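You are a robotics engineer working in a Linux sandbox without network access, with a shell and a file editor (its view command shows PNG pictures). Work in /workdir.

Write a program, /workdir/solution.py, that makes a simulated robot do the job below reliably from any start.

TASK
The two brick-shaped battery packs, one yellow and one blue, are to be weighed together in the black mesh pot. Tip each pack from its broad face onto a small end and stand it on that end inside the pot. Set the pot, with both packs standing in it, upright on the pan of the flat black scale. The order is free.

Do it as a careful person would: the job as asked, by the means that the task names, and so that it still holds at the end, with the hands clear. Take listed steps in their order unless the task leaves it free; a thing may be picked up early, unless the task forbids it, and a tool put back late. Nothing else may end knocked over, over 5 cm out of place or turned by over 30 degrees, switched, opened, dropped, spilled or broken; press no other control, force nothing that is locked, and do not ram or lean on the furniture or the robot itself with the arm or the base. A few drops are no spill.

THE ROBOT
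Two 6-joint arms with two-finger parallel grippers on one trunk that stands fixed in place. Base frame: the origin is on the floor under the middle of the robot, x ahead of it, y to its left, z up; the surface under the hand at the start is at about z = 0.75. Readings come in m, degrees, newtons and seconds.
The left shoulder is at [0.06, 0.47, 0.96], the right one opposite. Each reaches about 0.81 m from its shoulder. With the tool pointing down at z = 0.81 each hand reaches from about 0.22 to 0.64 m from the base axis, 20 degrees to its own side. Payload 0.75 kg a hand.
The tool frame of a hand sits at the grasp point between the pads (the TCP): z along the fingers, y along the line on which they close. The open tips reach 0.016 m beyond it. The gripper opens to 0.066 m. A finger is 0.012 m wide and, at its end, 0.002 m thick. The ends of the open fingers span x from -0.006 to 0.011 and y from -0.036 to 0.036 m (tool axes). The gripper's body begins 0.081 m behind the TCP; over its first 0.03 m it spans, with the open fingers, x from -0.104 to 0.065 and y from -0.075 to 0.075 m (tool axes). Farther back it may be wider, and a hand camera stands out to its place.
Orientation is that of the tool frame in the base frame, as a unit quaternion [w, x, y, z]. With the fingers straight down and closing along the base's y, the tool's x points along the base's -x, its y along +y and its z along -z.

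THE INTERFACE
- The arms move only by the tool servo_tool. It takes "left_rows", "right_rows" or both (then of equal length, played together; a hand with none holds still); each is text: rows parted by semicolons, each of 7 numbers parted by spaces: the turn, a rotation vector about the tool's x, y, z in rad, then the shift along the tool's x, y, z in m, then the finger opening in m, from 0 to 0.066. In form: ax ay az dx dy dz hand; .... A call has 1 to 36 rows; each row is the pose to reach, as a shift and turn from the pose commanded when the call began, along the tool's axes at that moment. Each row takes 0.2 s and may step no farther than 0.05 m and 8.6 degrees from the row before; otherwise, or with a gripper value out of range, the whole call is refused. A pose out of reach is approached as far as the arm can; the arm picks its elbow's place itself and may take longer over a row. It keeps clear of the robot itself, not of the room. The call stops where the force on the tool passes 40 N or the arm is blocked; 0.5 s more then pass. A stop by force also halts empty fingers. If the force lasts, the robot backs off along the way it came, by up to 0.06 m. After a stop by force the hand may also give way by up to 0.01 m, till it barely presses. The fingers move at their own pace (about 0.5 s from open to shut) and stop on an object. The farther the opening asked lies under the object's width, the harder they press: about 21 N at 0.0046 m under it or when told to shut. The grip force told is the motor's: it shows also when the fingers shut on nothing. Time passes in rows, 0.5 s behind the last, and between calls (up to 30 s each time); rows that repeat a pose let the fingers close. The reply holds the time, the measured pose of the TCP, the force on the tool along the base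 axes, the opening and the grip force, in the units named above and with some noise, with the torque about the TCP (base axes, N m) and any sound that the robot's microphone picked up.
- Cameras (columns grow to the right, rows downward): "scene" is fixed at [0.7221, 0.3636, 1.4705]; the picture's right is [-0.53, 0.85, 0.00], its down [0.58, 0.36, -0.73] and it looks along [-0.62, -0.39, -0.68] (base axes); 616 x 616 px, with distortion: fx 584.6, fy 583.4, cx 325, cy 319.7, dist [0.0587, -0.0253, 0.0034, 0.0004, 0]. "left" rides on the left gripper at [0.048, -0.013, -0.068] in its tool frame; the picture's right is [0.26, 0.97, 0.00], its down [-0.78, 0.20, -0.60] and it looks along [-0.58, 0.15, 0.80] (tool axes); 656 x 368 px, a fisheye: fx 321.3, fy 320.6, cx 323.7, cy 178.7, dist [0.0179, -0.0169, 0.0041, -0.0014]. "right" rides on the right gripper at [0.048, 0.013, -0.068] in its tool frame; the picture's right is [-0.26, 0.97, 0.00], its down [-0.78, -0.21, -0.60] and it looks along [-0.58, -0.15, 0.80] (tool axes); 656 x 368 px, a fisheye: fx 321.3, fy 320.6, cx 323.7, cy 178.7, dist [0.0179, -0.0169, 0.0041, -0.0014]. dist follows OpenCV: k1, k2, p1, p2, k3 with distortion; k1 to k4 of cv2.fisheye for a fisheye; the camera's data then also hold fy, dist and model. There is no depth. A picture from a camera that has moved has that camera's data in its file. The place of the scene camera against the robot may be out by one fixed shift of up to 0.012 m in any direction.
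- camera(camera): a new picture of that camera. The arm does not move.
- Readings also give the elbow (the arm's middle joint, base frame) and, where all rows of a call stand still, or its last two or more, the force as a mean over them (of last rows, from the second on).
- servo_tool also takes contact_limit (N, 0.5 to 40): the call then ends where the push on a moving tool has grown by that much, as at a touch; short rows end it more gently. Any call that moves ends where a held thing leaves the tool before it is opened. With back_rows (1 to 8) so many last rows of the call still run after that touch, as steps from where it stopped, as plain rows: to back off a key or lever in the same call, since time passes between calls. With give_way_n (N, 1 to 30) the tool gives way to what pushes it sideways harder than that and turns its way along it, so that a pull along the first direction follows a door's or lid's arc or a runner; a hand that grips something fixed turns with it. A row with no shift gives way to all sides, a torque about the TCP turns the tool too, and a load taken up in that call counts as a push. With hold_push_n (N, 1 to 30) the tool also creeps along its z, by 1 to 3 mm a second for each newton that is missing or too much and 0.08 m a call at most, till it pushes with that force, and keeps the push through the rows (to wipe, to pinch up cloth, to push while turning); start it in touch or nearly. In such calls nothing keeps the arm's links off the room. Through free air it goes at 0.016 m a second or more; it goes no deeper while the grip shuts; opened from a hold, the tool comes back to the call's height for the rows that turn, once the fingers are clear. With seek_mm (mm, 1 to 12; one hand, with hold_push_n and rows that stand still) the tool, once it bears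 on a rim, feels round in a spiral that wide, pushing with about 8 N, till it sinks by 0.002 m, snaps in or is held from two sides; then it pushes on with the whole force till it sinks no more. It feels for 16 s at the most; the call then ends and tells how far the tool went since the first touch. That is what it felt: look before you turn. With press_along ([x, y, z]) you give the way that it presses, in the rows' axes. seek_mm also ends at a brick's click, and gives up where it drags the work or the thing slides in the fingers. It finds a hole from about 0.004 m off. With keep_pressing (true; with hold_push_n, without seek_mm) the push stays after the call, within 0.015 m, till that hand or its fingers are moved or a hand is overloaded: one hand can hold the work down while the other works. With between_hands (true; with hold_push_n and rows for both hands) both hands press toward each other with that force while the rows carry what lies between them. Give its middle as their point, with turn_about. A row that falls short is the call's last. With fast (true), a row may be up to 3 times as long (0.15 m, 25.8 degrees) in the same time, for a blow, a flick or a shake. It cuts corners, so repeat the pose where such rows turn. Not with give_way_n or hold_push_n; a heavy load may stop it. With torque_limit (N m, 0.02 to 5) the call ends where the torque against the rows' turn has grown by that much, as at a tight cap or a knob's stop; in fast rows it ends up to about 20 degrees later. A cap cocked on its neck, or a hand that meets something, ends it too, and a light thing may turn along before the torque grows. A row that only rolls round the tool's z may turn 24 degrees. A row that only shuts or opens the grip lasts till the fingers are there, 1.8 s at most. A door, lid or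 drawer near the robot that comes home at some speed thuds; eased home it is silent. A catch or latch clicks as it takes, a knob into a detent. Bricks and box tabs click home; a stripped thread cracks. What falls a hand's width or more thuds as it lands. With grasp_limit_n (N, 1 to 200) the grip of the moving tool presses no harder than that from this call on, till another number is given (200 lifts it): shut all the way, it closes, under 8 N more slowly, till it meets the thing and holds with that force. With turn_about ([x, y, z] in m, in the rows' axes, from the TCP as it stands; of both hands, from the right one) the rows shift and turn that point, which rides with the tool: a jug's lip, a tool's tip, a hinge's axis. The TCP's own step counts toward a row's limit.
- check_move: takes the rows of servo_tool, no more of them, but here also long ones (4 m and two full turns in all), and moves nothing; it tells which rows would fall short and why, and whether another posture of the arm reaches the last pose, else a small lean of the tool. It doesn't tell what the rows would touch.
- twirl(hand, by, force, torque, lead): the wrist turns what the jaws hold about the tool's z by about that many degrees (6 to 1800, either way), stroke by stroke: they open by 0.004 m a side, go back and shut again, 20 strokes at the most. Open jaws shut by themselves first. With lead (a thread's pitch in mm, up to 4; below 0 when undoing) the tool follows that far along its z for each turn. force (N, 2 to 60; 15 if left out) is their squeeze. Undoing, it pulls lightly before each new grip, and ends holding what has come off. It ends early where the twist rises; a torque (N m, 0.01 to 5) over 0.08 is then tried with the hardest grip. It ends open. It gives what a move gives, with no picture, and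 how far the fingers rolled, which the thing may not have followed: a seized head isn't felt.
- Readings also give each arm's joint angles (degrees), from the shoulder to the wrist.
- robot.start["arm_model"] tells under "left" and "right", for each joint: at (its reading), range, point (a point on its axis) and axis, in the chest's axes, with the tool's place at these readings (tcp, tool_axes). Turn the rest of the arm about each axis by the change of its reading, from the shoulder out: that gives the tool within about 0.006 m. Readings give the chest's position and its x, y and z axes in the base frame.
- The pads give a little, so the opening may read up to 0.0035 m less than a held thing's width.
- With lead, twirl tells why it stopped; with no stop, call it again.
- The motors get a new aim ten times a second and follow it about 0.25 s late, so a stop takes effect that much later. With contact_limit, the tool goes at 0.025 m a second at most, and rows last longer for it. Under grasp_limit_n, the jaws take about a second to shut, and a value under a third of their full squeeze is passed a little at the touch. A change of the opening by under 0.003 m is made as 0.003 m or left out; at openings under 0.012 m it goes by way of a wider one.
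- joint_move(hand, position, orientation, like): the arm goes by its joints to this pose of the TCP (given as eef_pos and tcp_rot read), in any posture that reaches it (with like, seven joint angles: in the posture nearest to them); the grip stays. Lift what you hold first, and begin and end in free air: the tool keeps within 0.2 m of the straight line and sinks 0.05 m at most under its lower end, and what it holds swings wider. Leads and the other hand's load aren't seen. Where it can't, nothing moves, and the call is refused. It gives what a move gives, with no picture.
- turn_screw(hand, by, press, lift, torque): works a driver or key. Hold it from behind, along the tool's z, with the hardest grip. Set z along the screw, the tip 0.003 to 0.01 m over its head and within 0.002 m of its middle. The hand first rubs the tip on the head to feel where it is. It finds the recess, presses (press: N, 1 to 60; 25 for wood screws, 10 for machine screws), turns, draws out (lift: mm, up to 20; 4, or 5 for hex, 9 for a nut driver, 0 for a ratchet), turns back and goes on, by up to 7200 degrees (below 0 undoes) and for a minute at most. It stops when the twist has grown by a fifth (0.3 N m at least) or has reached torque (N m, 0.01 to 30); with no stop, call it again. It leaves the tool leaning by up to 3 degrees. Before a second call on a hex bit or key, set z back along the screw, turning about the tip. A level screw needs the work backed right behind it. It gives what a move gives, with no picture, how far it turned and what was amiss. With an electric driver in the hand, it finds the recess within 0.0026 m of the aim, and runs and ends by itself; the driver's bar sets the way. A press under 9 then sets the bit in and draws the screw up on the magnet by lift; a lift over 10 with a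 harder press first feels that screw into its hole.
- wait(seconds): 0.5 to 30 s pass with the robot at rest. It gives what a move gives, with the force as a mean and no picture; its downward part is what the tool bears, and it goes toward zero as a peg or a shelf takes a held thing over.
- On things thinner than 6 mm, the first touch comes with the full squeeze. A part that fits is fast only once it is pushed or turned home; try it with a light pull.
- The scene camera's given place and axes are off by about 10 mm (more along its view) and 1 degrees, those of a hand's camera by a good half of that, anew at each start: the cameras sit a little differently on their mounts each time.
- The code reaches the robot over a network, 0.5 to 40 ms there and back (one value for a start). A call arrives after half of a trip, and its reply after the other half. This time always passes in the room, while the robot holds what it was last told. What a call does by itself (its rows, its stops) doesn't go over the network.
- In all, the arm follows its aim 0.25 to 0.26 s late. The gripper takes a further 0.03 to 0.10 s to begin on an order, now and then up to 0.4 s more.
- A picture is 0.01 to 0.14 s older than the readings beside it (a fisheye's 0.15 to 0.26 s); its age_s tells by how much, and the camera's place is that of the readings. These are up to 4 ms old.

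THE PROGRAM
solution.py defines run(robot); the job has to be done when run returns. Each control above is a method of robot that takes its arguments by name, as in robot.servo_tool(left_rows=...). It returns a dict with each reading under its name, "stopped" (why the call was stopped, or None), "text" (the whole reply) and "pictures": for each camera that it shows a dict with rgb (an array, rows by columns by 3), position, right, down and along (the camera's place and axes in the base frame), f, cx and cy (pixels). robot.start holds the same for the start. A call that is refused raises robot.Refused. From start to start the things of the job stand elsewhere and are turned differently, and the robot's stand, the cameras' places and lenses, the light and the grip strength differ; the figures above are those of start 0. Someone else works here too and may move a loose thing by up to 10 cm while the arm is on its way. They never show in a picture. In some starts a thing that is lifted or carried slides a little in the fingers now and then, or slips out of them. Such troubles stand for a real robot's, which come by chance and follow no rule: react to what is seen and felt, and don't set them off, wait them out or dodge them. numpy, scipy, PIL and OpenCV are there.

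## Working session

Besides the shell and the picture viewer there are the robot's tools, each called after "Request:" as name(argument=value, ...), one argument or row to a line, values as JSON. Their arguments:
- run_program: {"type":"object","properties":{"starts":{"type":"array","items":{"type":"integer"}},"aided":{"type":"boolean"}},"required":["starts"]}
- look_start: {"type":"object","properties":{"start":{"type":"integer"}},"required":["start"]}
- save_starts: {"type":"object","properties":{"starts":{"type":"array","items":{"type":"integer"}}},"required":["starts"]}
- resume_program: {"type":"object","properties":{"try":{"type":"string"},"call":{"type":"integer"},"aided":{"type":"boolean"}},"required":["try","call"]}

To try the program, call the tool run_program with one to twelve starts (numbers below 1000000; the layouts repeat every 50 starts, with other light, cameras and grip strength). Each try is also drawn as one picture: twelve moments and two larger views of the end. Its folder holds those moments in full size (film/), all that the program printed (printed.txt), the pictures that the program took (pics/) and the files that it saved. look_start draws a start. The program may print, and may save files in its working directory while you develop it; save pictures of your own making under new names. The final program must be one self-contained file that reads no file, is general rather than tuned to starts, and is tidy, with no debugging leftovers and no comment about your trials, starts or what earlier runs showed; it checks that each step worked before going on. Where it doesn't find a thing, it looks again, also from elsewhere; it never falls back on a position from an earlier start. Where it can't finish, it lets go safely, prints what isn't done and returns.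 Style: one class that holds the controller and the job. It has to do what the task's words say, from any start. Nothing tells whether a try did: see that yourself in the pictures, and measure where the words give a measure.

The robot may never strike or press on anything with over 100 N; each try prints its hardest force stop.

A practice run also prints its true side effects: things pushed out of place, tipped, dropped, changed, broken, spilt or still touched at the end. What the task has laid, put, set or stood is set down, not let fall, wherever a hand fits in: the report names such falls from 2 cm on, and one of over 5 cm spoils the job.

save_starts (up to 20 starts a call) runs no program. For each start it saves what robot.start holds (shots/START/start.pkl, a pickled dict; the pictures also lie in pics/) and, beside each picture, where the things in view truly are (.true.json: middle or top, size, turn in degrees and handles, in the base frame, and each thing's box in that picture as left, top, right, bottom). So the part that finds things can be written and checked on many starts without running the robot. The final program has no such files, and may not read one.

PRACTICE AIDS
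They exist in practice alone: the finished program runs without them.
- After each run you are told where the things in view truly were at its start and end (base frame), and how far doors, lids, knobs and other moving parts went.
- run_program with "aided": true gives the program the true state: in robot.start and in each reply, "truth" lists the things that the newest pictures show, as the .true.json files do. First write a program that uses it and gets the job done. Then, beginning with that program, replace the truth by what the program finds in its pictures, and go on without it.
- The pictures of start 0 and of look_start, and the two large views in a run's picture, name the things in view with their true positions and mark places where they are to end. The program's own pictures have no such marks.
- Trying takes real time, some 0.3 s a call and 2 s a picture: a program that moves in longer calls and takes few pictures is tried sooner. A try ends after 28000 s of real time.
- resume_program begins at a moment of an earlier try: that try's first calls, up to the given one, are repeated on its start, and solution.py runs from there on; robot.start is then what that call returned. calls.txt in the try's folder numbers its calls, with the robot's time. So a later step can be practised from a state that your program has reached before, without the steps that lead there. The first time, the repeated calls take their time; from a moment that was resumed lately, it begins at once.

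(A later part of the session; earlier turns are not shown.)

View /workdir/m0.png

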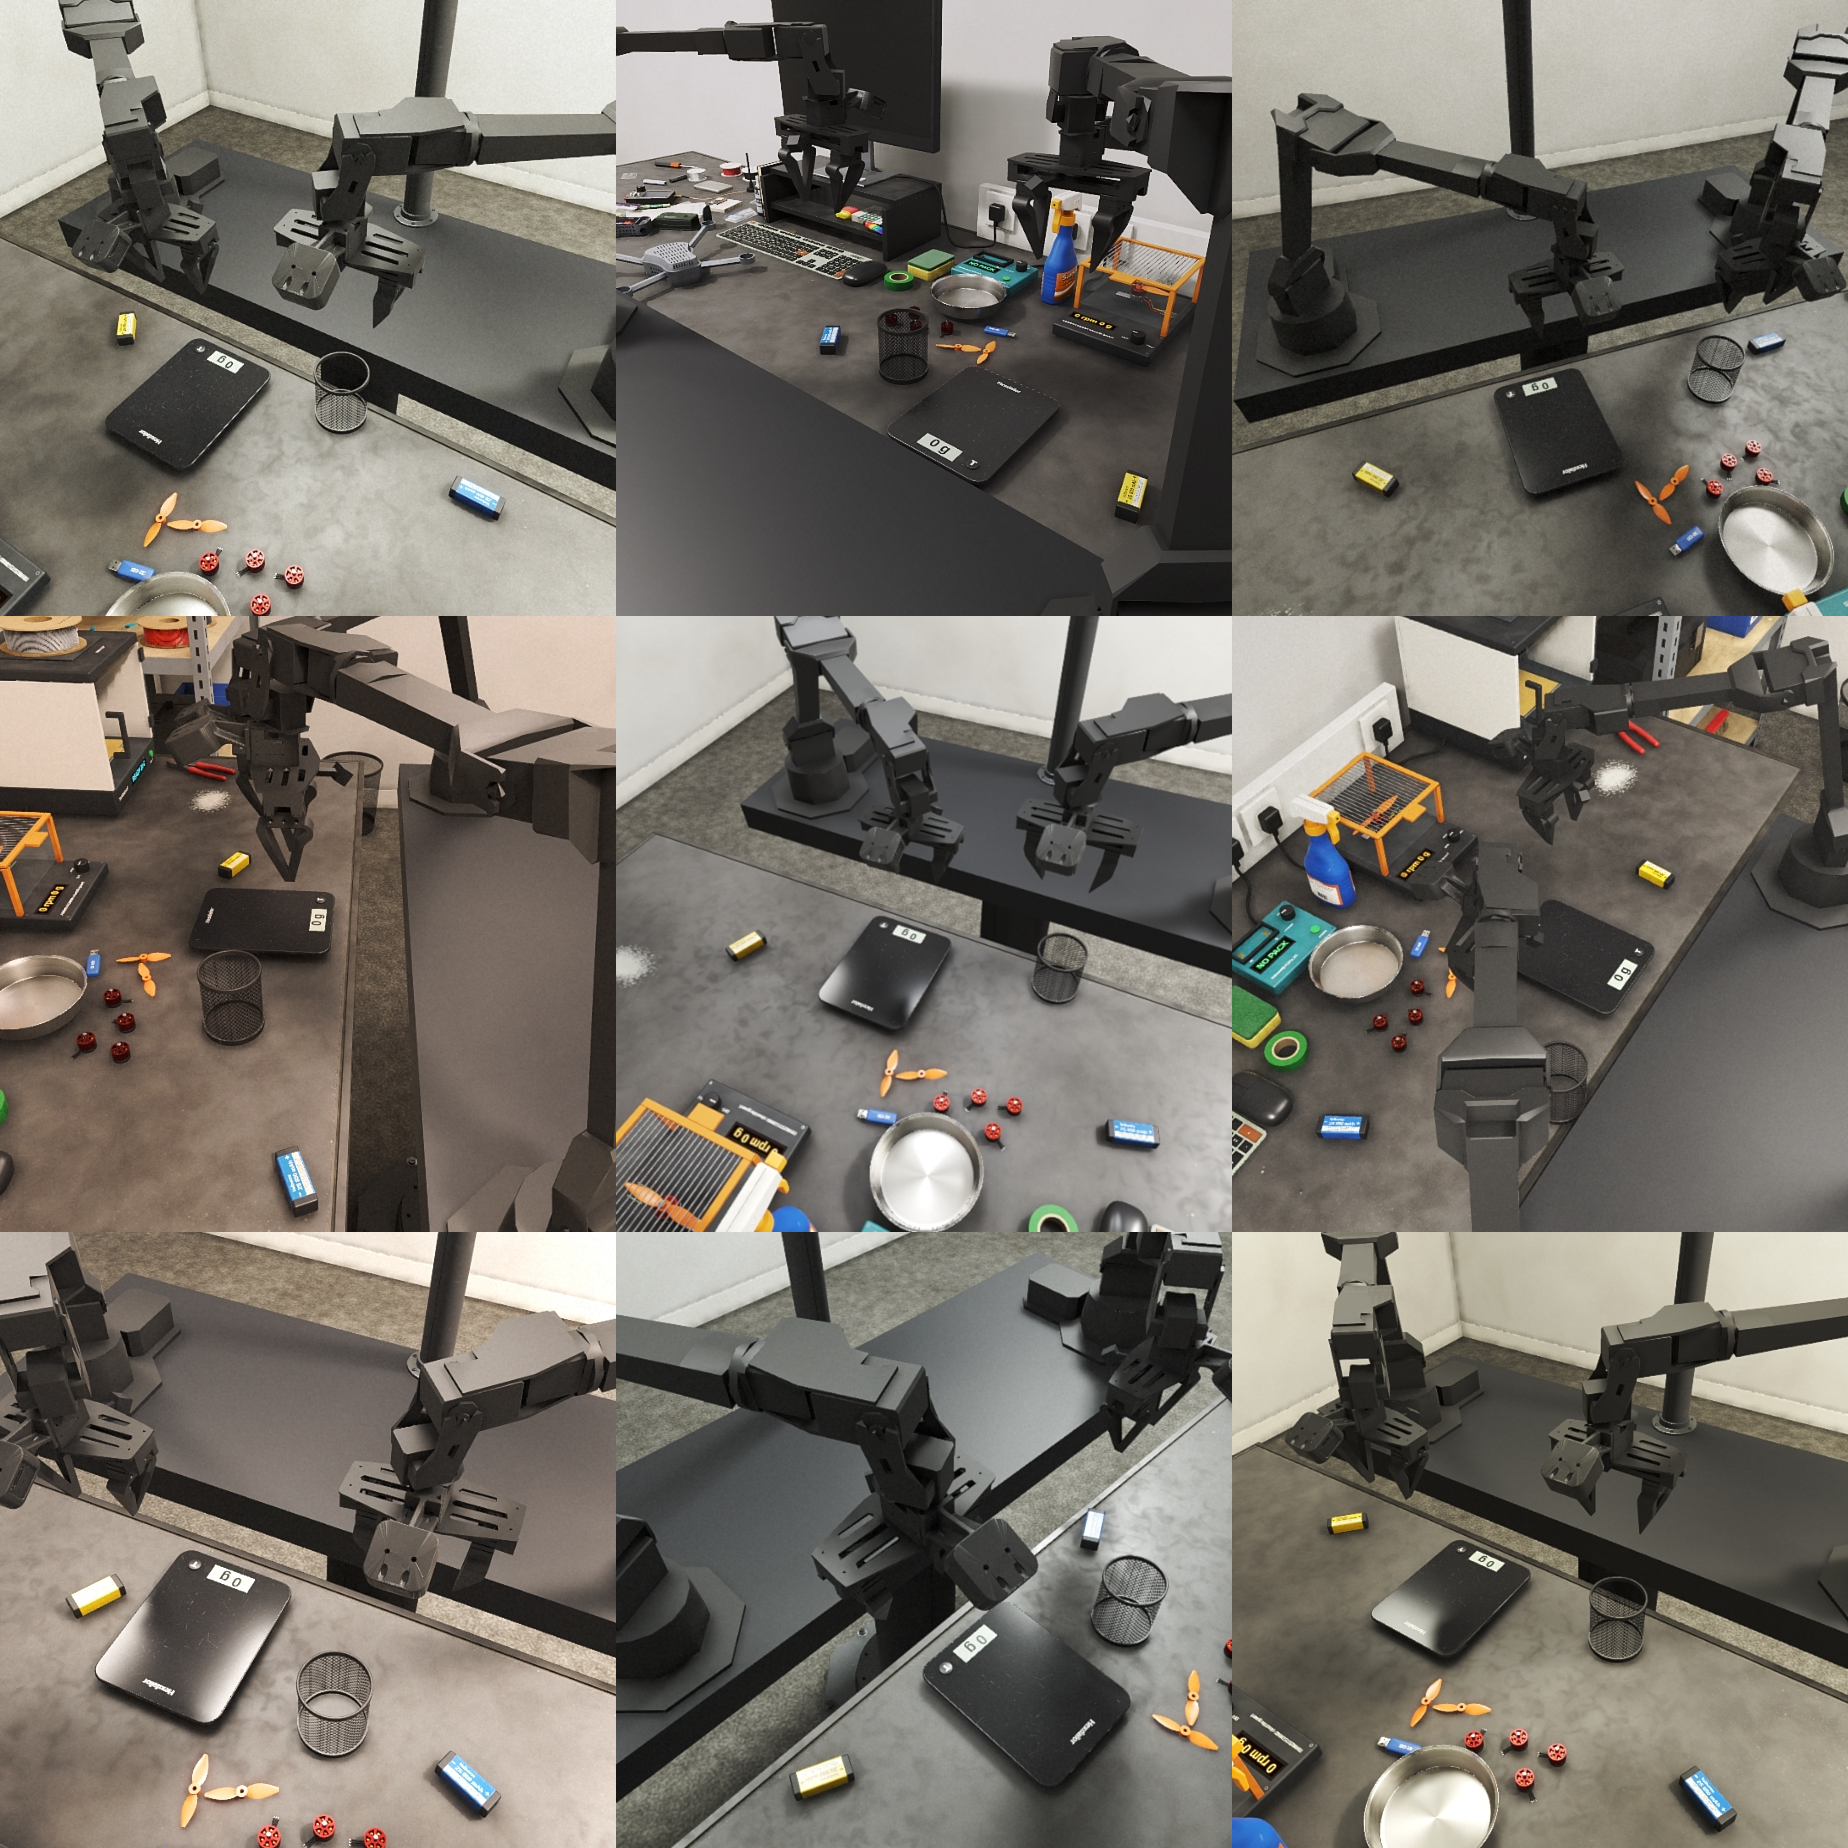

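View /workdir/m1.png

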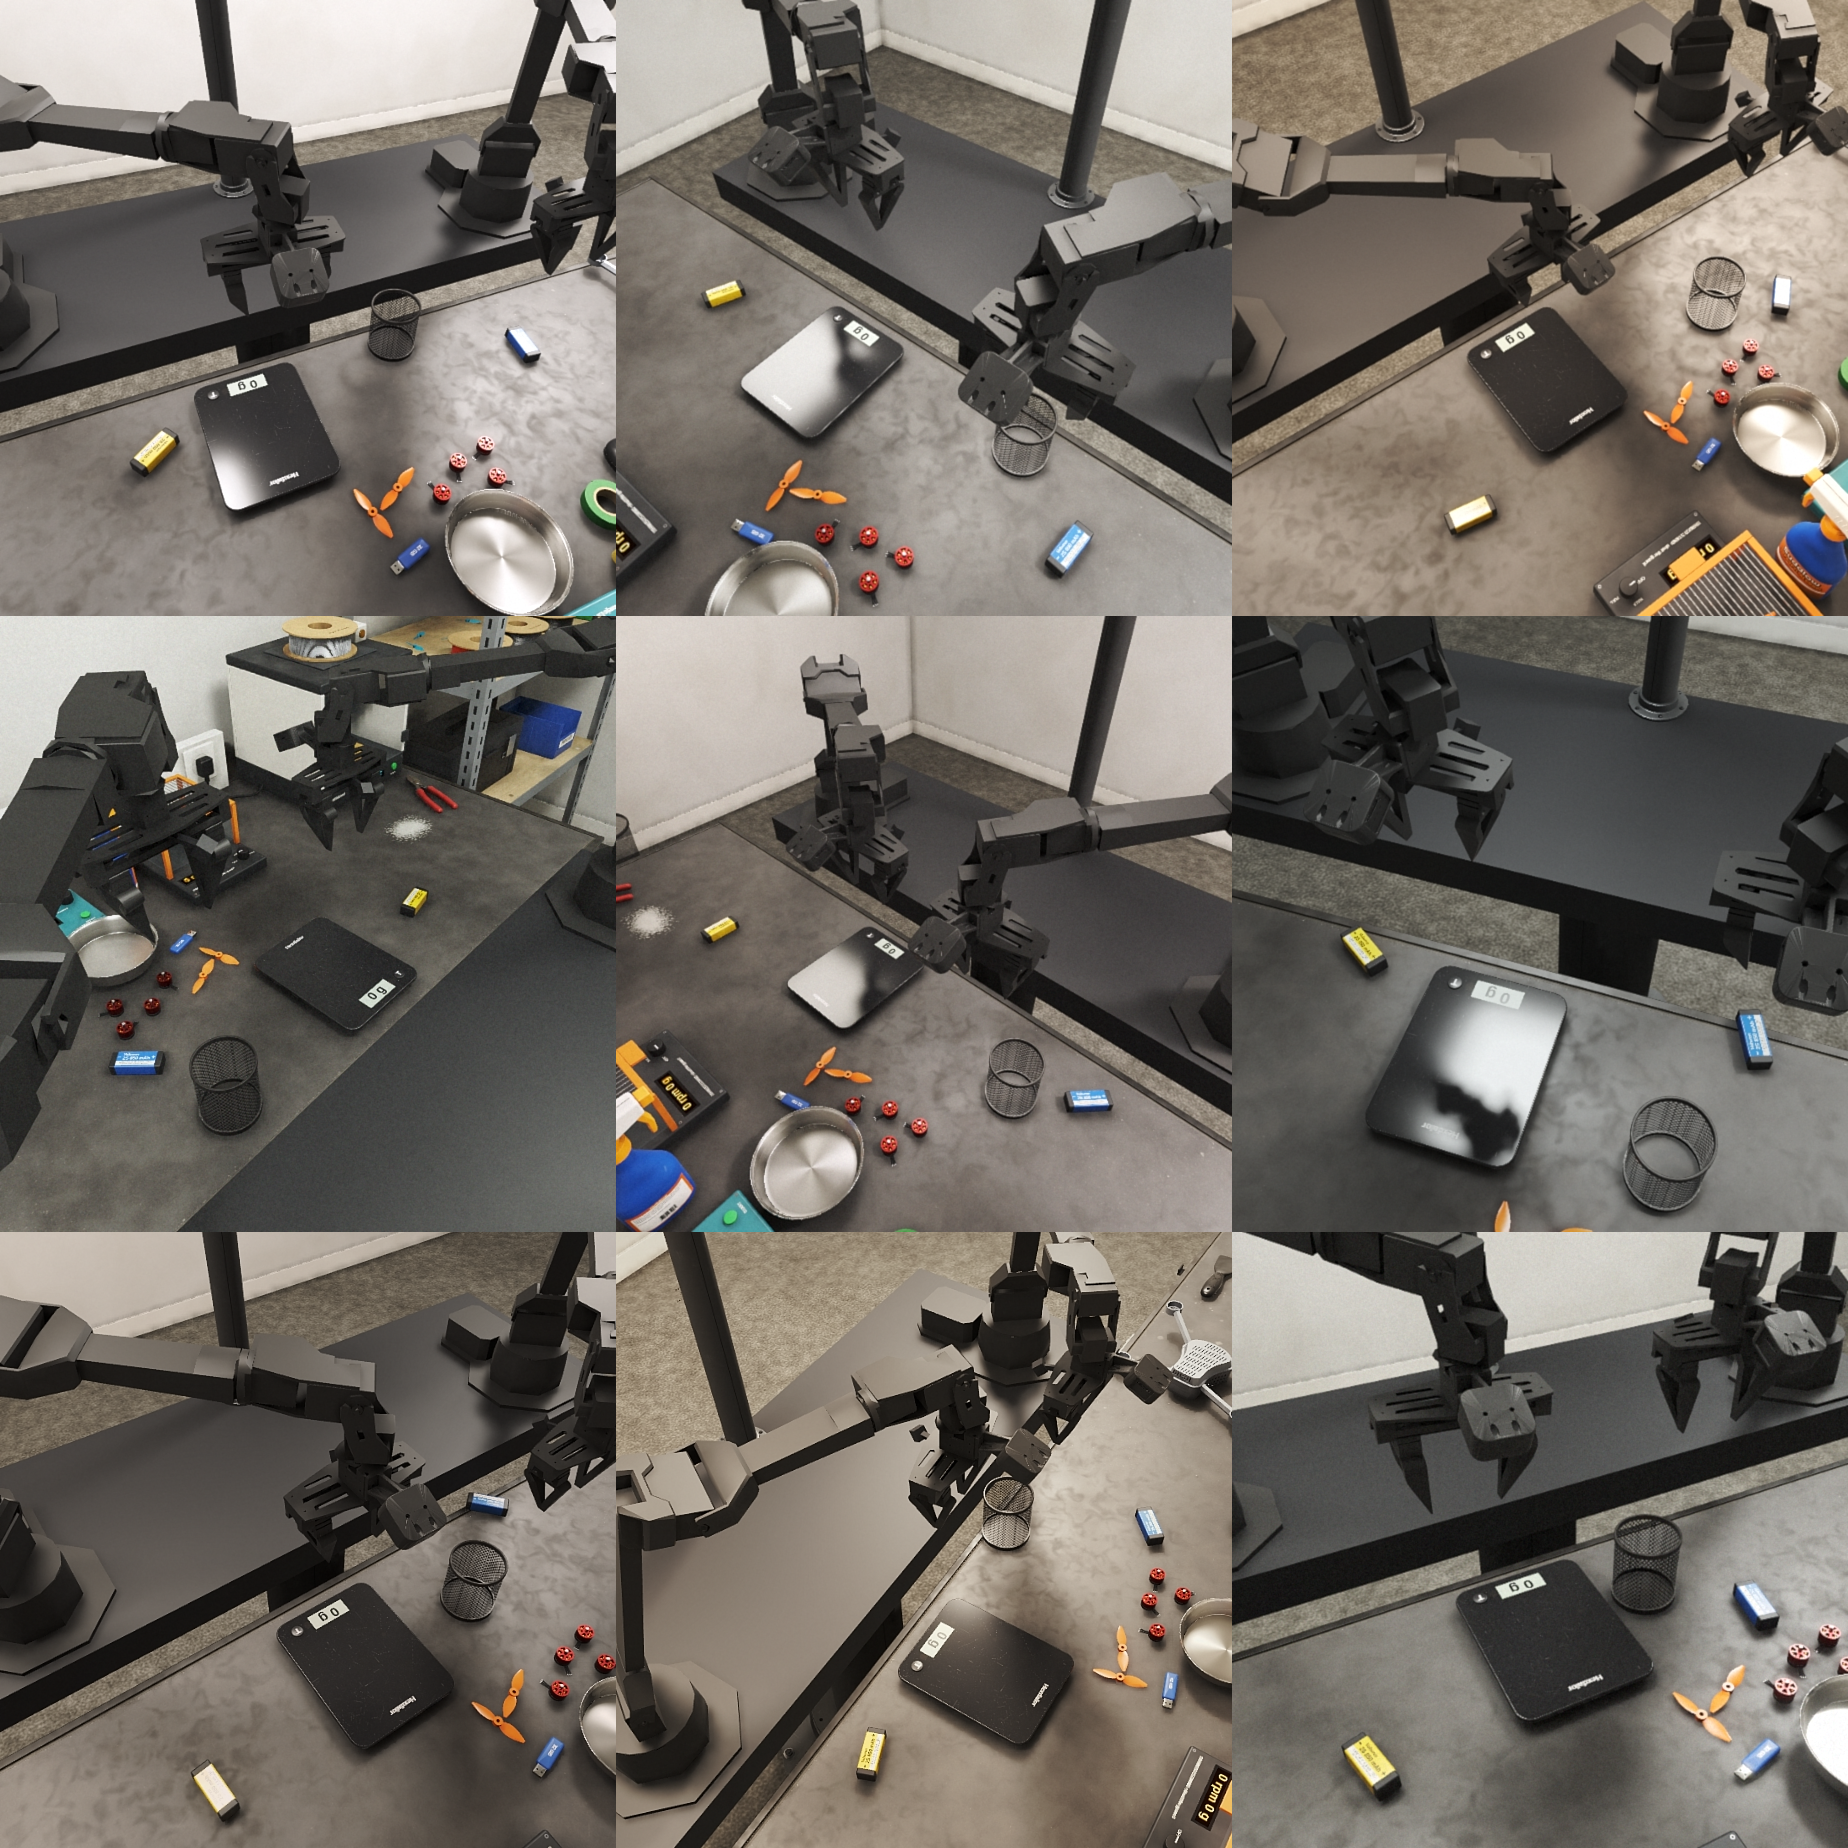

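```bash
cd /workdir; cat > solution.py <<'E'
import numpy as np, pickle, time
from scipy.spatial.transform import Rotation as Rot
def pose(r,h):
    q=r[h+'_tcp_rot']; return np.array(r[h+'_eef_pos']),Rot.from_quat([q[1],q[2],q[3],q[0]]).as_matrix()
DOWN=np.diag([-1.,1,-1])
def run(robot):
    log=[]
    st={'r':robot.start}
    print([a for a in dir(robot) if not a.startswith('__')])
    cmd={h:pose(robot.start,h) for h in('left','right')}
    def go(h,p,R,g=0.066,**kw):
        p0,R0=cmd[h]
        d=R0.T@(np.array(p)-p0); w=Rot.from_matrix(R0.T@R).as_rotvec()
        n=int(max(np.linalg.norm(d)/0.03,np.linalg.norm(w)/0.12,2))+1
        rows=';'.join(' '.join('%.5f'%v for v in [*(w*k/n),*(d*k/n),g]) for k in range(1,n+1))
        t=time.time()
        r=robot.servo_tool(**{h+'_rows':rows},**kw)
        cmd[h]=(np.array(p),R)
        pm,Rm=pose(r,h)
        print(h,'t',r['time_s'],'err',np.round((pm-p)*1000,1),np.round(np.degrees(Rot.from_matrix(Rm@R.T).as_rotvec()),2),r['stopped'],list(r['pictures']),r[h+'_contact_force'],round(time.time()-t,2))
        log.append(r); return r
    def cam(c):
        t=time.time(); r=robot.camera(camera=c); log.append(r); print('cam',c,r['time_s'],round(time.time()-t,2)); return r
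    r=go('right',[0.36,-0.12,0.95],DOWN); print(r['text']); print(r.keys())
    r=cam('right'); print(r['text']); print(r.keys())
    go('right',[0.36,-0.12,0.95],DOWN,0.026);cam('right')
    go('right',[0.36,-0.12,0.95],DOWN,0.0);cam('right')
    go('right',[0.27,-0.33,0.87],DOWN);cam('right')
    go('right',[0.27,-0.33,0.80],DOWN);cam('right')
    go('right',[0.27,-0.33,0.90],DOWN);cam('right')
    go('left',[0.244,0.093,0.97],DOWN);cam('left')
    go('left',[0.244,0.093,0.90],DOWN);cam('left')
    go('left',[0.277,0.327,0.90],DOWN);cam('left')
    go('left',[0.277,0.327,0.82],DOWN);cam('left')
    cam('scene')
    print(robot.check_move(left_rows='0 0 0 -0.1 -0.45 -0.1 0.05'))
    print(robot.wait(seconds=1)['text'])
    pickle.dump(log,open('log.pkl','wb'))
E
```

```text
(no output)
```

Request:
run_program(
  starts=[0],
  aided=true,
)

```text
start 0: the program crashed; ended at 1 s after 2 calls; force stops 0; side effects: none; picture: runs/003_start0/film.png
truly, at the start (base frame, m): yellow battery pack middle [0.285, -0.329, 0.76], turned -138.0 degrees; pen pot top [0.244, 0.093, 0.754], turned -154.0 degrees; blue battery pack middle [0.277, 0.327, 0.76], turned -90.0 degrees; pen pot middle [0.244, 0.093, 0.799], turned -154.0 degrees; parts scale pan top [0.368, -0.12, 0.768], turned -90.0 degrees; parts scale middle [0.35, -0.12, 0.759], turned -90.0 degrees; parts scale tare button middle [0.264, -0.175, 0.769], slid to -0.0 (shut 0.0, open 0.002); orange propeller middle [0.523, -0.023, 0.753], turned 13.0 degrees; orange propeller middle [0.505, 0.025, 0.753], turned -62.0 degrees; brushless motor middle [0.499, 0.168, 0.762], turned -70.0 degrees; brushless motor middle [0.512, 0.119, 0.762], turned -25.0 degrees; brushless motor middle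 [0.531, 0.074, 0.762], turned -170.0 degrees; usb stick middle [0.593, -0.005, 0.754], turned -75.0 degrees; brushless motor middle [0.549, 0.166, 0.762], turned 60.0 degrees; throttle dial middle [0.682, -0.226, 0.787], turned to 0.0 degrees (shut 0.0, open 180.0); steel parts dish middle [0.638, 0.1, 0.771], turned -90.0 degrees
truly, at the end (base frame, m): yellow battery pack middle [0.285, -0.329, 0.76], turned -138.0 degrees; pen pot top [0.244, 0.093, 0.754], turned -154.0 degrees; blue battery pack middle [0.277, 0.327, 0.76], turned -90.0 degrees; pen pot middle [0.244, 0.093, 0.799], turned -154.0 degrees; parts scale pan top [0.368, -0.12, 0.768], turned -90.0 degrees; parts scale middle [0.35, -0.12, 0.759], turned -90.0 degrees; parts scale tare button middle [0.264, -0.175, 0.769], slid to -0.0 (shut 0.0, open 0.002); orange propeller middle [0.523, -0.023, 0.753], turned 13.0 degrees; orange propeller middle [0.505, 0.025, 0.753], turned -62.0 degrees; brushless motor middle [0.531, 0.074, 0.762], turned -170.0 degrees; usb stick middle [0.593, -0.005, 0.754], turned -75.0 degrees; brushless motor middle [0.499, 0.168, 0.762], turned -70.0 degrees; brushless motor middle [0.512, 0.119, 0.762], turned -25.0 degrees; brushless motor middle [0.549, 0.166, 0.762], turned 60.0 degrees; throttle dial middle [0.682, -0.226, 0.787], turned to 0.0 degrees (shut 0.0, open 180.0); steel parts dish middle [0.638, 0.1, 0.771], turned -90.0 degrees
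truly, parts that move: parts scale tare button slides from 0 (shut) to 2 (open) mm: -0 at the start, -0 to -0 on the way, -0 at the end; throttle dial turns from 0 (shut) to 180 (open) degrees: 0 at the start, 0 to 0 on the way, 0 at the end
['Refused', '_answer', '_n', 'start']
right t 1.2 err [0.1 1.  9.1] [ 0.69 -0.57 -0.23] None [] [2.5, 3.7, 7.4] 1.38
time_s: 1.2
left_eef_pos: [0.324, 0.143, 1.0556]
left_tcp_rot: [-0.004, 0.0, 1.0, 0.004]
left_contact_force: [-3.7, 4.3, -4.2]
left_moment: [-0.22, -0.24, 0.05]
left_gripper_width: 0.0659
left_grasp_force: 0.0
left_joint angles: [51.1, 12.6, 0.0, 74.5, 0.1, 93.7, 51.0]
left_elbow: [0.138, 0.3739, 1.2401]
right_eef_pos: [0.3601, -0.119, 0.9591]
right_tcp_rot: [0.005, 0.002, 1.0, 0.006]
right_contact_force: [2.5, 3.7, 7.4]
right_moment: [-0.41, 0.22, -0.04]
right_gripper_width: 0.0659
right_grasp_force: 0.0
right_joint angles: [49.5, 21.3, 0.0, 80.1, 0.0, 77.7, 49.5]
right_elbow: [0.167, -0.3448, 1.2181]
right joints allow a turn about the tool's z of: [120.0, -220.0]
chest position: [-0.0002, 0.0, 0.96]
chest axes: [[1.0, 0.0, 0.0], [0.0, 1.0, 0.0], [0.0, 0.0, 1.0]]
dict_keys(['stopped', 'text', 'time_s', 'left_eef_pos', 'left_tcp_rot', 'left_contact_force', 'left_moment', 'left_gripper_width', 'left_grasp_force', 'left_joint angles', 'left_elbow', 'right_eef_pos', 'right_tcp_rot', 'right_contact_force', 'right_moment', 'right_gripper_width', 'right_grasp_force', 'right_joint angles', 'right_elbow', "right joints allow a turn about the tool's z of", 'chest position', 'chest axes', 'truth', 'pictures'])
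Traceback (most recent call last):
  File "solution.py", line 25, in run
    r=cam('right'); print(r['text']); print(r.keys())
  File "solution.py", line 23, in cam
    t=time.time(); r=robot.camera(camera=c); log.append(r); print('cam',c,r['time_s'],round(time.time()-t,2)); return r
                                                                          ~^^^^^^^^^^
KeyError: 'time_s'
```

```bash
cd /workdir; sed -i "s/print('cam',c,r\['time_s'\],/print('cam',c,/" solution.py; ls runs/003_start0
```

```text
calls.txt
film
film.png
pics
printed.txt
solution.py
```

Request:
run_program(
  starts=[0],
  aided=true,
)

```text
start 0: the program ran to its end; ended at 17 s after 23 calls; force stops 0; side effects: none; picture: runs/004_start0/film.png
truly, at the start (base frame, m): yellow battery pack middle [0.285, -0.329, 0.76], turned -138.0 degrees; pen pot top [0.244, 0.093, 0.754], turned -154.0 degrees; blue battery pack middle [0.277, 0.327, 0.76], turned -90.0 degrees; pen pot middle [0.244, 0.093, 0.799], turned -154.0 degrees; parts scale pan top [0.368, -0.12, 0.768], turned -90.0 degrees; parts scale middle [0.35, -0.12, 0.759], turned -90.0 degrees; parts scale tare button middle [0.264, -0.175, 0.769], slid to -0.0 (shut 0.0, open 0.002); orange propeller middle [0.523, -0.023, 0.753], turned 13.0 degrees; orange propeller middle [0.505, 0.025, 0.753], turned -62.0 degrees; brushless motor middle [0.499, 0.168, 0.762], turned -70.0 degrees; brushless motor middle [0.512, 0.119, 0.762], turned -25.0 degrees; brushless motor middle [0.531, 0.074, 0.762], turned -170.0 degrees; usb stick middle [0.593, -0.005, 0.754], turned -75.0 degrees; brushless motor middle [0.549, 0.166, 0.762], turned 60.0 degrees; throttle dial middle [0.682, -0.226, 0.787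], turned to 0.0 degrees (shut 0.0, open 180.0); steel parts dish middle [0.638, 0.1, 0.771], turned -90.0 degrees
truly, at the end (base frame, m): yellow battery pack middle [0.285, -0.329, 0.76], turned -138.0 degrees; pen pot top [0.244, 0.093, 0.754], turned -154.0 degrees; blue battery pack middle [0.277, 0.327, 0.76], turned -90.0 degrees; pen pot middle [0.244, 0.093, 0.799], turned -154.0 degrees; parts scale pan top [0.368, -0.12, 0.768], turned -90.0 degrees; parts scale tare button middle [0.264, -0.175, 0.769], slid to -0.0 (shut 0.0, open 0.002); parts scale middle [0.35, -0.12, 0.759], turned -90.0 degrees; brushless motor middle [0.499, 0.168, 0.762], turned -70.0 degrees; brushless motor middle [0.512, 0.119, 0.762], turned -25.0 degrees; keypad point key middle [0.574, 0.419, 0.755], slid to -0.0 (shut 0.0, open 0.001); brushless motor middle [0.549, 0.166, 0.762], turned 60.0 degrees; keypad enter key middle [0.584, 0.401, 0.756], slid to -0.0 (shut 0.0, open 0.001); keypad zero key middle [0.573, 0.447, 0.755], slid to -0.0 (shut 0.0, open 0.001); keypad three key middle [0.592, 0.42, 0.756], slid to -0.0 (shut 0.0, open 0.001); wireless mouse middle [0.614, 0.357, 0.765], turned -87.0 degrees; right arrow key middle [0.572, 0.481, 0.755], slid to -0.0 (shut 0.0, open 0.001)
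truly, parts that move: parts scale tare button slides from 0 (shut) to 2 (open) mm: -0 at the start, -0 to -0 on the way, -0 at the end; throttle dial turns from 0 (shut) to 180 (open) degrees: 0 at the start, 0 to 0 on the way, 0 at the end; alcohol spray trigger turns from 0 (shut) to 20 (open) degrees: -0 at the start, -0 to -0 on the way, -0 at the end; keypad point key slides from 0 (shut) to 1 (open) mm: -0 at the start, -0 to -0 on the way, -0 at the end; keypad enter key slides from 0 (shut) to 1 (open) mm: -0 at the start, -0 to -0 on the way, -0 at the end; keypad zero key slides from 0 (shut) to 1 (open) mm: -0 at the start, -0 to -0 on the way, -0 at the end; keypad three key slides from 0 (shut) to 1 (open) mm: -0 at the start, -0 to -0 on the way, -0 at the end; keypad two key slides from 0 (shut) to 1 (open) mm: -0 at the start, -0 to -0 on the way, -0 at the end
0, -1.0], 'now': -0.0, 'shut_open': [0.0, 0.002]}, {'name': 'parts scale', 'centre': [0.35, -0.12, 0.759], 'size': [0.17, 0.22, 0.018], 'yaw': -90.0, 'tilt': 0, 'foot_top_z': [0.75, 0.768]}, {'name': 'brushless motor', 'centre': [0.499, 0.168, 0.762], 'size': [0.037, 0.023, 0.024], 'yaw': -70.0, 'tilt': 0, 'foot_top_z': [0.75, 0.775]}, {'name': 'brushless motor', 'centre': [0.512, 0.119, 0.762], 'size': [0.037, 0.023, 0.024], 'yaw': -25.0, 'tilt': 0, 'foot_top_z': [0.75, 0.775]}, {'name': 'keypad point key', 'centre': [0.574, 0.419, 0.755], 'handles': [[0.574, 0.419, 0.756]], 'moves': 'slides', 'axis': [0.05, 0.0, -1.0], 'now': -0.0, 'shut_open': [0.0, 0.001]}, {'name': 'brushless motor', 'centre': [0.549, 0.166, 0.762], 'size': [0.037, 0.023, 0.024], 'yaw': 60.0, 'tilt': 0, 'foot_top_z': [0.75, 0.775]}, {'name': 'keypad enter key', 'centre': [0.584, 0.401, 0.756], 'handles': [[0.584, 0.401, 0.757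]], 'moves': 'slides', 'axis': [0.05, 0.0, -1.0], 'now': -0.0, 'shut_open': [0.0, 0.001]}, {'name': 'keypad zero key', 'centre': [0.573, 0.447, 0.755], 'handles': [[0.573, 0.447, 0.756]], 'moves': 'slides', 'axis': [0.05, 0.0, -1.0], 'now': -0.0, 'shut_open': [0.0, 0.001]}, {'name': 'keypad three key', 'centre': [0.592, 0.42, 0.756], 'handles': [[0.592, 0.42, 0.757]], 'moves': 'slides', 'axis': [0.05, 0.0, -1.0], 'now': -0.0, 'shut_open': [0.0, 0.001]}, {'name': 'wireless mouse', 'centre': [0.614, 0.357, 0.765], 'size': [0.06, 0.113, 0.03], 'yaw': -87.0, 'tilt': 0, 'foot_top_z': [0.75, 0.78]}, {'name': 'right arrow key', 'centre': [0.572, 0.481, 0.755], 'handles': [[0.572, 0.481, 0.756]], 'moves': 'slides', 'axis': [0.05, 0.0, -1.0], 'now': -0.0, 'shut_open': [0.0, 0.001]}], 'pictures': {}}
time_s: 16.7
left_eef_pos: [0.2794, 0.3251, 0.8242]
left_tcp_rot: [0.004, 0.0, 1.0, -0.006]
left_contact_force: [1.1, -1.6, 6.8]
left_mean force: [1.2, -1.11, 7.06]
left_moment: [0.25, 0.27, -0.07]
left_gripper_width: 0.0659
left_grasp_force: 0.1
left_joint angles: [33.3, 2.3, 0.0, 138.8, 0.5, 38.1, 32.9]
left_elbow: [0.12, 0.431, 1.257]
right_eef_pos: [0.2665, -0.3296, 0.8967]
right_tcp_rot: [-0.005, 0.001, 1.0, 0.001]
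right_contact_force: [3.8, 1.5, -7.3]
right_mean force: [3.77, 2.42, -7.96]
right_moment: [0.21, -0.18, -0.03]
right_gripper_width: 0.0659
right_grasp_force: 0.0
right_joint angles: [33.9, -10.5, 0.0, 134.9, 0.5, 56.2, 33.6]
right_elbow: [0.063, -0.4681, 1.2661]
chest position: [-0.0002, 0.0, 0.96]
chest axes: [[1.0, 0.0, 0.0], [0.0, 1.0, 0.0], [0.0, 0.0, 1.0]]
```

```bash
cd /workdir; cut -c1-250 runs/004_start0/printed.txt | grep -v '^left_\|^right_' | head -60; ls -R runs/004_start0; cat runs/004_start0/calls.txt | cut -c1-200
```

```text
['Refused', '_answer', '_n', 'start']
right t 1.1 err [-0.3  0.9  9.3] [ 0.69 -0.46 -0.11] None [] [2.5, 3.7, 7.4] 1.43
time_s: 1.1
right joints allow a turn about the tool's z of: [120.0, -220.0]
chest position: [-0.0002, 0.0, 0.96]
chest axes: [[1.0, 0.0, 0.0], [0.0, 1.0, 0.0], [0.0, 0.0, 1.0]]
dict_keys(['stopped', 'text', 'time_s', 'left_eef_pos', 'left_tcp_rot', 'left_contact_force', 'left_moment', 'left_gripper_width', 'left_grasp_force', 'left_joint angles', 'left_elbow', 'right_eef_pos', 'right_tcp_rot', 'right_contact_force', 'right_
cam right 1.67
taken
dict_keys(['stopped', 'text', 'taken', 'truth', 'pictures'])
right t 2.5 err [0.2 0.6 8.2] [ 0.69 -0.46 -0.11] None [] [2.4, 3.7, 6.6] 1.37
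cam right 1.92
right t 3.9 err [0.3 0.3 7.8] [ 0.57 -0.46 -0.11] None [] [1.5, 2.2, 6.5] 1.33
cam right 1.71
right t 6.3 err [ 0.9  1.7 -2. ] [ 0.23  0.57 -0.11] None [] [10.7, 8.6, -1.6] 2.4
cam right 2.18
right t 7.5 err [2.2 3.8 5.6] [ 0.92 -0.8  -0.11] None [] [4.7, 2.1, 7.1] 1.28
cam right 1.58
right t 8.8 err [-5.1 -0.4 -6.1] [-0.11  0.92  0.11] None [] [-1.7, 1.1, -11.2] 1.4
cam right 1.61
left t 10.5 err [1.5 0.6 7.4] [-0.34 -0.57 -0.23] None [] [1.5, -0.6, 6.6] 1.6
cam left 1.64
left t 11.7 err [ 1.5 -1.   8. ] [-0.46 -0.46 -0.23] None [] [1.3, -2.3, 4.5] 1.24
cam left 2.18
left t 13.9 err [ 0.5 -2.  -2.3] [ 0.11  0.57 -0.23] None [] [9.5, -7.2, -1.4] 2.22
cam left 1.7
left t 15.1 err [ 2.9 -2.2  5.8] [-0.69 -0.57  0.11] None [] [1.6, -0.1, 6.3] 1.21
cam left 1.66
cam scene 1.11
{'stopped': None, 'text': 'left hand would fall short: row 1 (row 1: the arm is stretched; short by 0.091 m and 0.0 degrees; no clear posture reaches the last pose from here)', 'left hand would fall short': 'row 1 (row 1: the arm is stretched; short 
time_s: 16.7
chest position: [-0.0002, 0.0, 0.96]
chest axes: [[1.0, 0.0, 0.0], [0.0, 1.0, 0.0], [0.0, 0.0, 1.0]]
runs/004_start0:
calls.txt
film
film.png
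log.pkl
pics
printed.txt
solution.py

runs/004_start0/film:
00_0s.png
01_0s.png
02_6s.png
03_6s.png
04_6s.png
05_12s.png
06_12s.png
07_15s.png
08_15s.png
09_15s.png
10_17s.png
11_17s.png

runs/004_start0/pics:
000_left.json
000_left.png
000_right.json
000_right.png
000_scene.json
000_scene.png
002_right.json
002_right.png
004_right.json
004_right.png
006_right.json
006_right.png
009_right.json
009_right.png
011_right.json
011_right.png
013_right.json
013_right.png
015_left.json
015_left.png
018_left.json
018_left.png
020_left.json
020_left.png
022_left.json
022_left.png
023_scene.json
023_scene.png
1 1.1 s servo_tool
2 1.2 s camera
3 2.5 s servo_tool
4 2.6 s camera
5 3.9 s servo_tool
6 3.9 s camera
7 6.3 s servo_tool
8 6.3 s camera
9 7.5 s servo_tool
10 7.5 s camera
11 8.8 s servo_tool
12 8.9 s camera
13 10.5 s servo_tool
14 10.6 s camera
15 11.7 s servo_tool
16 11.7 s camera
17 13.9 s servo_tool
18 13.9 s camera
19 15.1 s servo_tool
20 15.1 s camera
21 15.1 s camera
22 15.2 s check_move
23 16.7 s wait
```

View /workdir/runs/004_start0/film.png

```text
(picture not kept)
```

```bash
cd /workdir; cat > mont.py <<'E'
import sys,glob
from PIL import Image, ImageDraw
def mont(files,out,cols=3,scale=1.0):
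    ims=[Image.open(f).convert('RGB') for f in files]
    w=int(max(i.width for i in ims)*scale);h=int(max(i.height for i in ims)*scale)
    W=Image.new('RGB',(w*cols,h*((len(ims)+cols-1)//cols)))
    for k,(i,f) in enumerate(zip(ims,files)):
        i=i.resize((int(i.width*scale),int(i.height*scale)),Image.LANCZOS)
        ImageDraw.Draw(i).text((4,4),'/'.join(f.split('/')[-3::2]),fill=(0,255,0))
        W.paste(i,(w*(k%cols),h*(k//cols)))
    W.save(out)
if __name__=='__main__':
    mont(sys.argv[4:],sys.argv[1],int(sys.argv[2]),float(sys.argv[3]))
E
python3 mont.py m.png 3 1 runs/004_start0/pics/0{02,04,06,09,11,13}_right.png runs/004_start0/pics/0{15,18,20,22}_left.png
```

```text
(no output)
```

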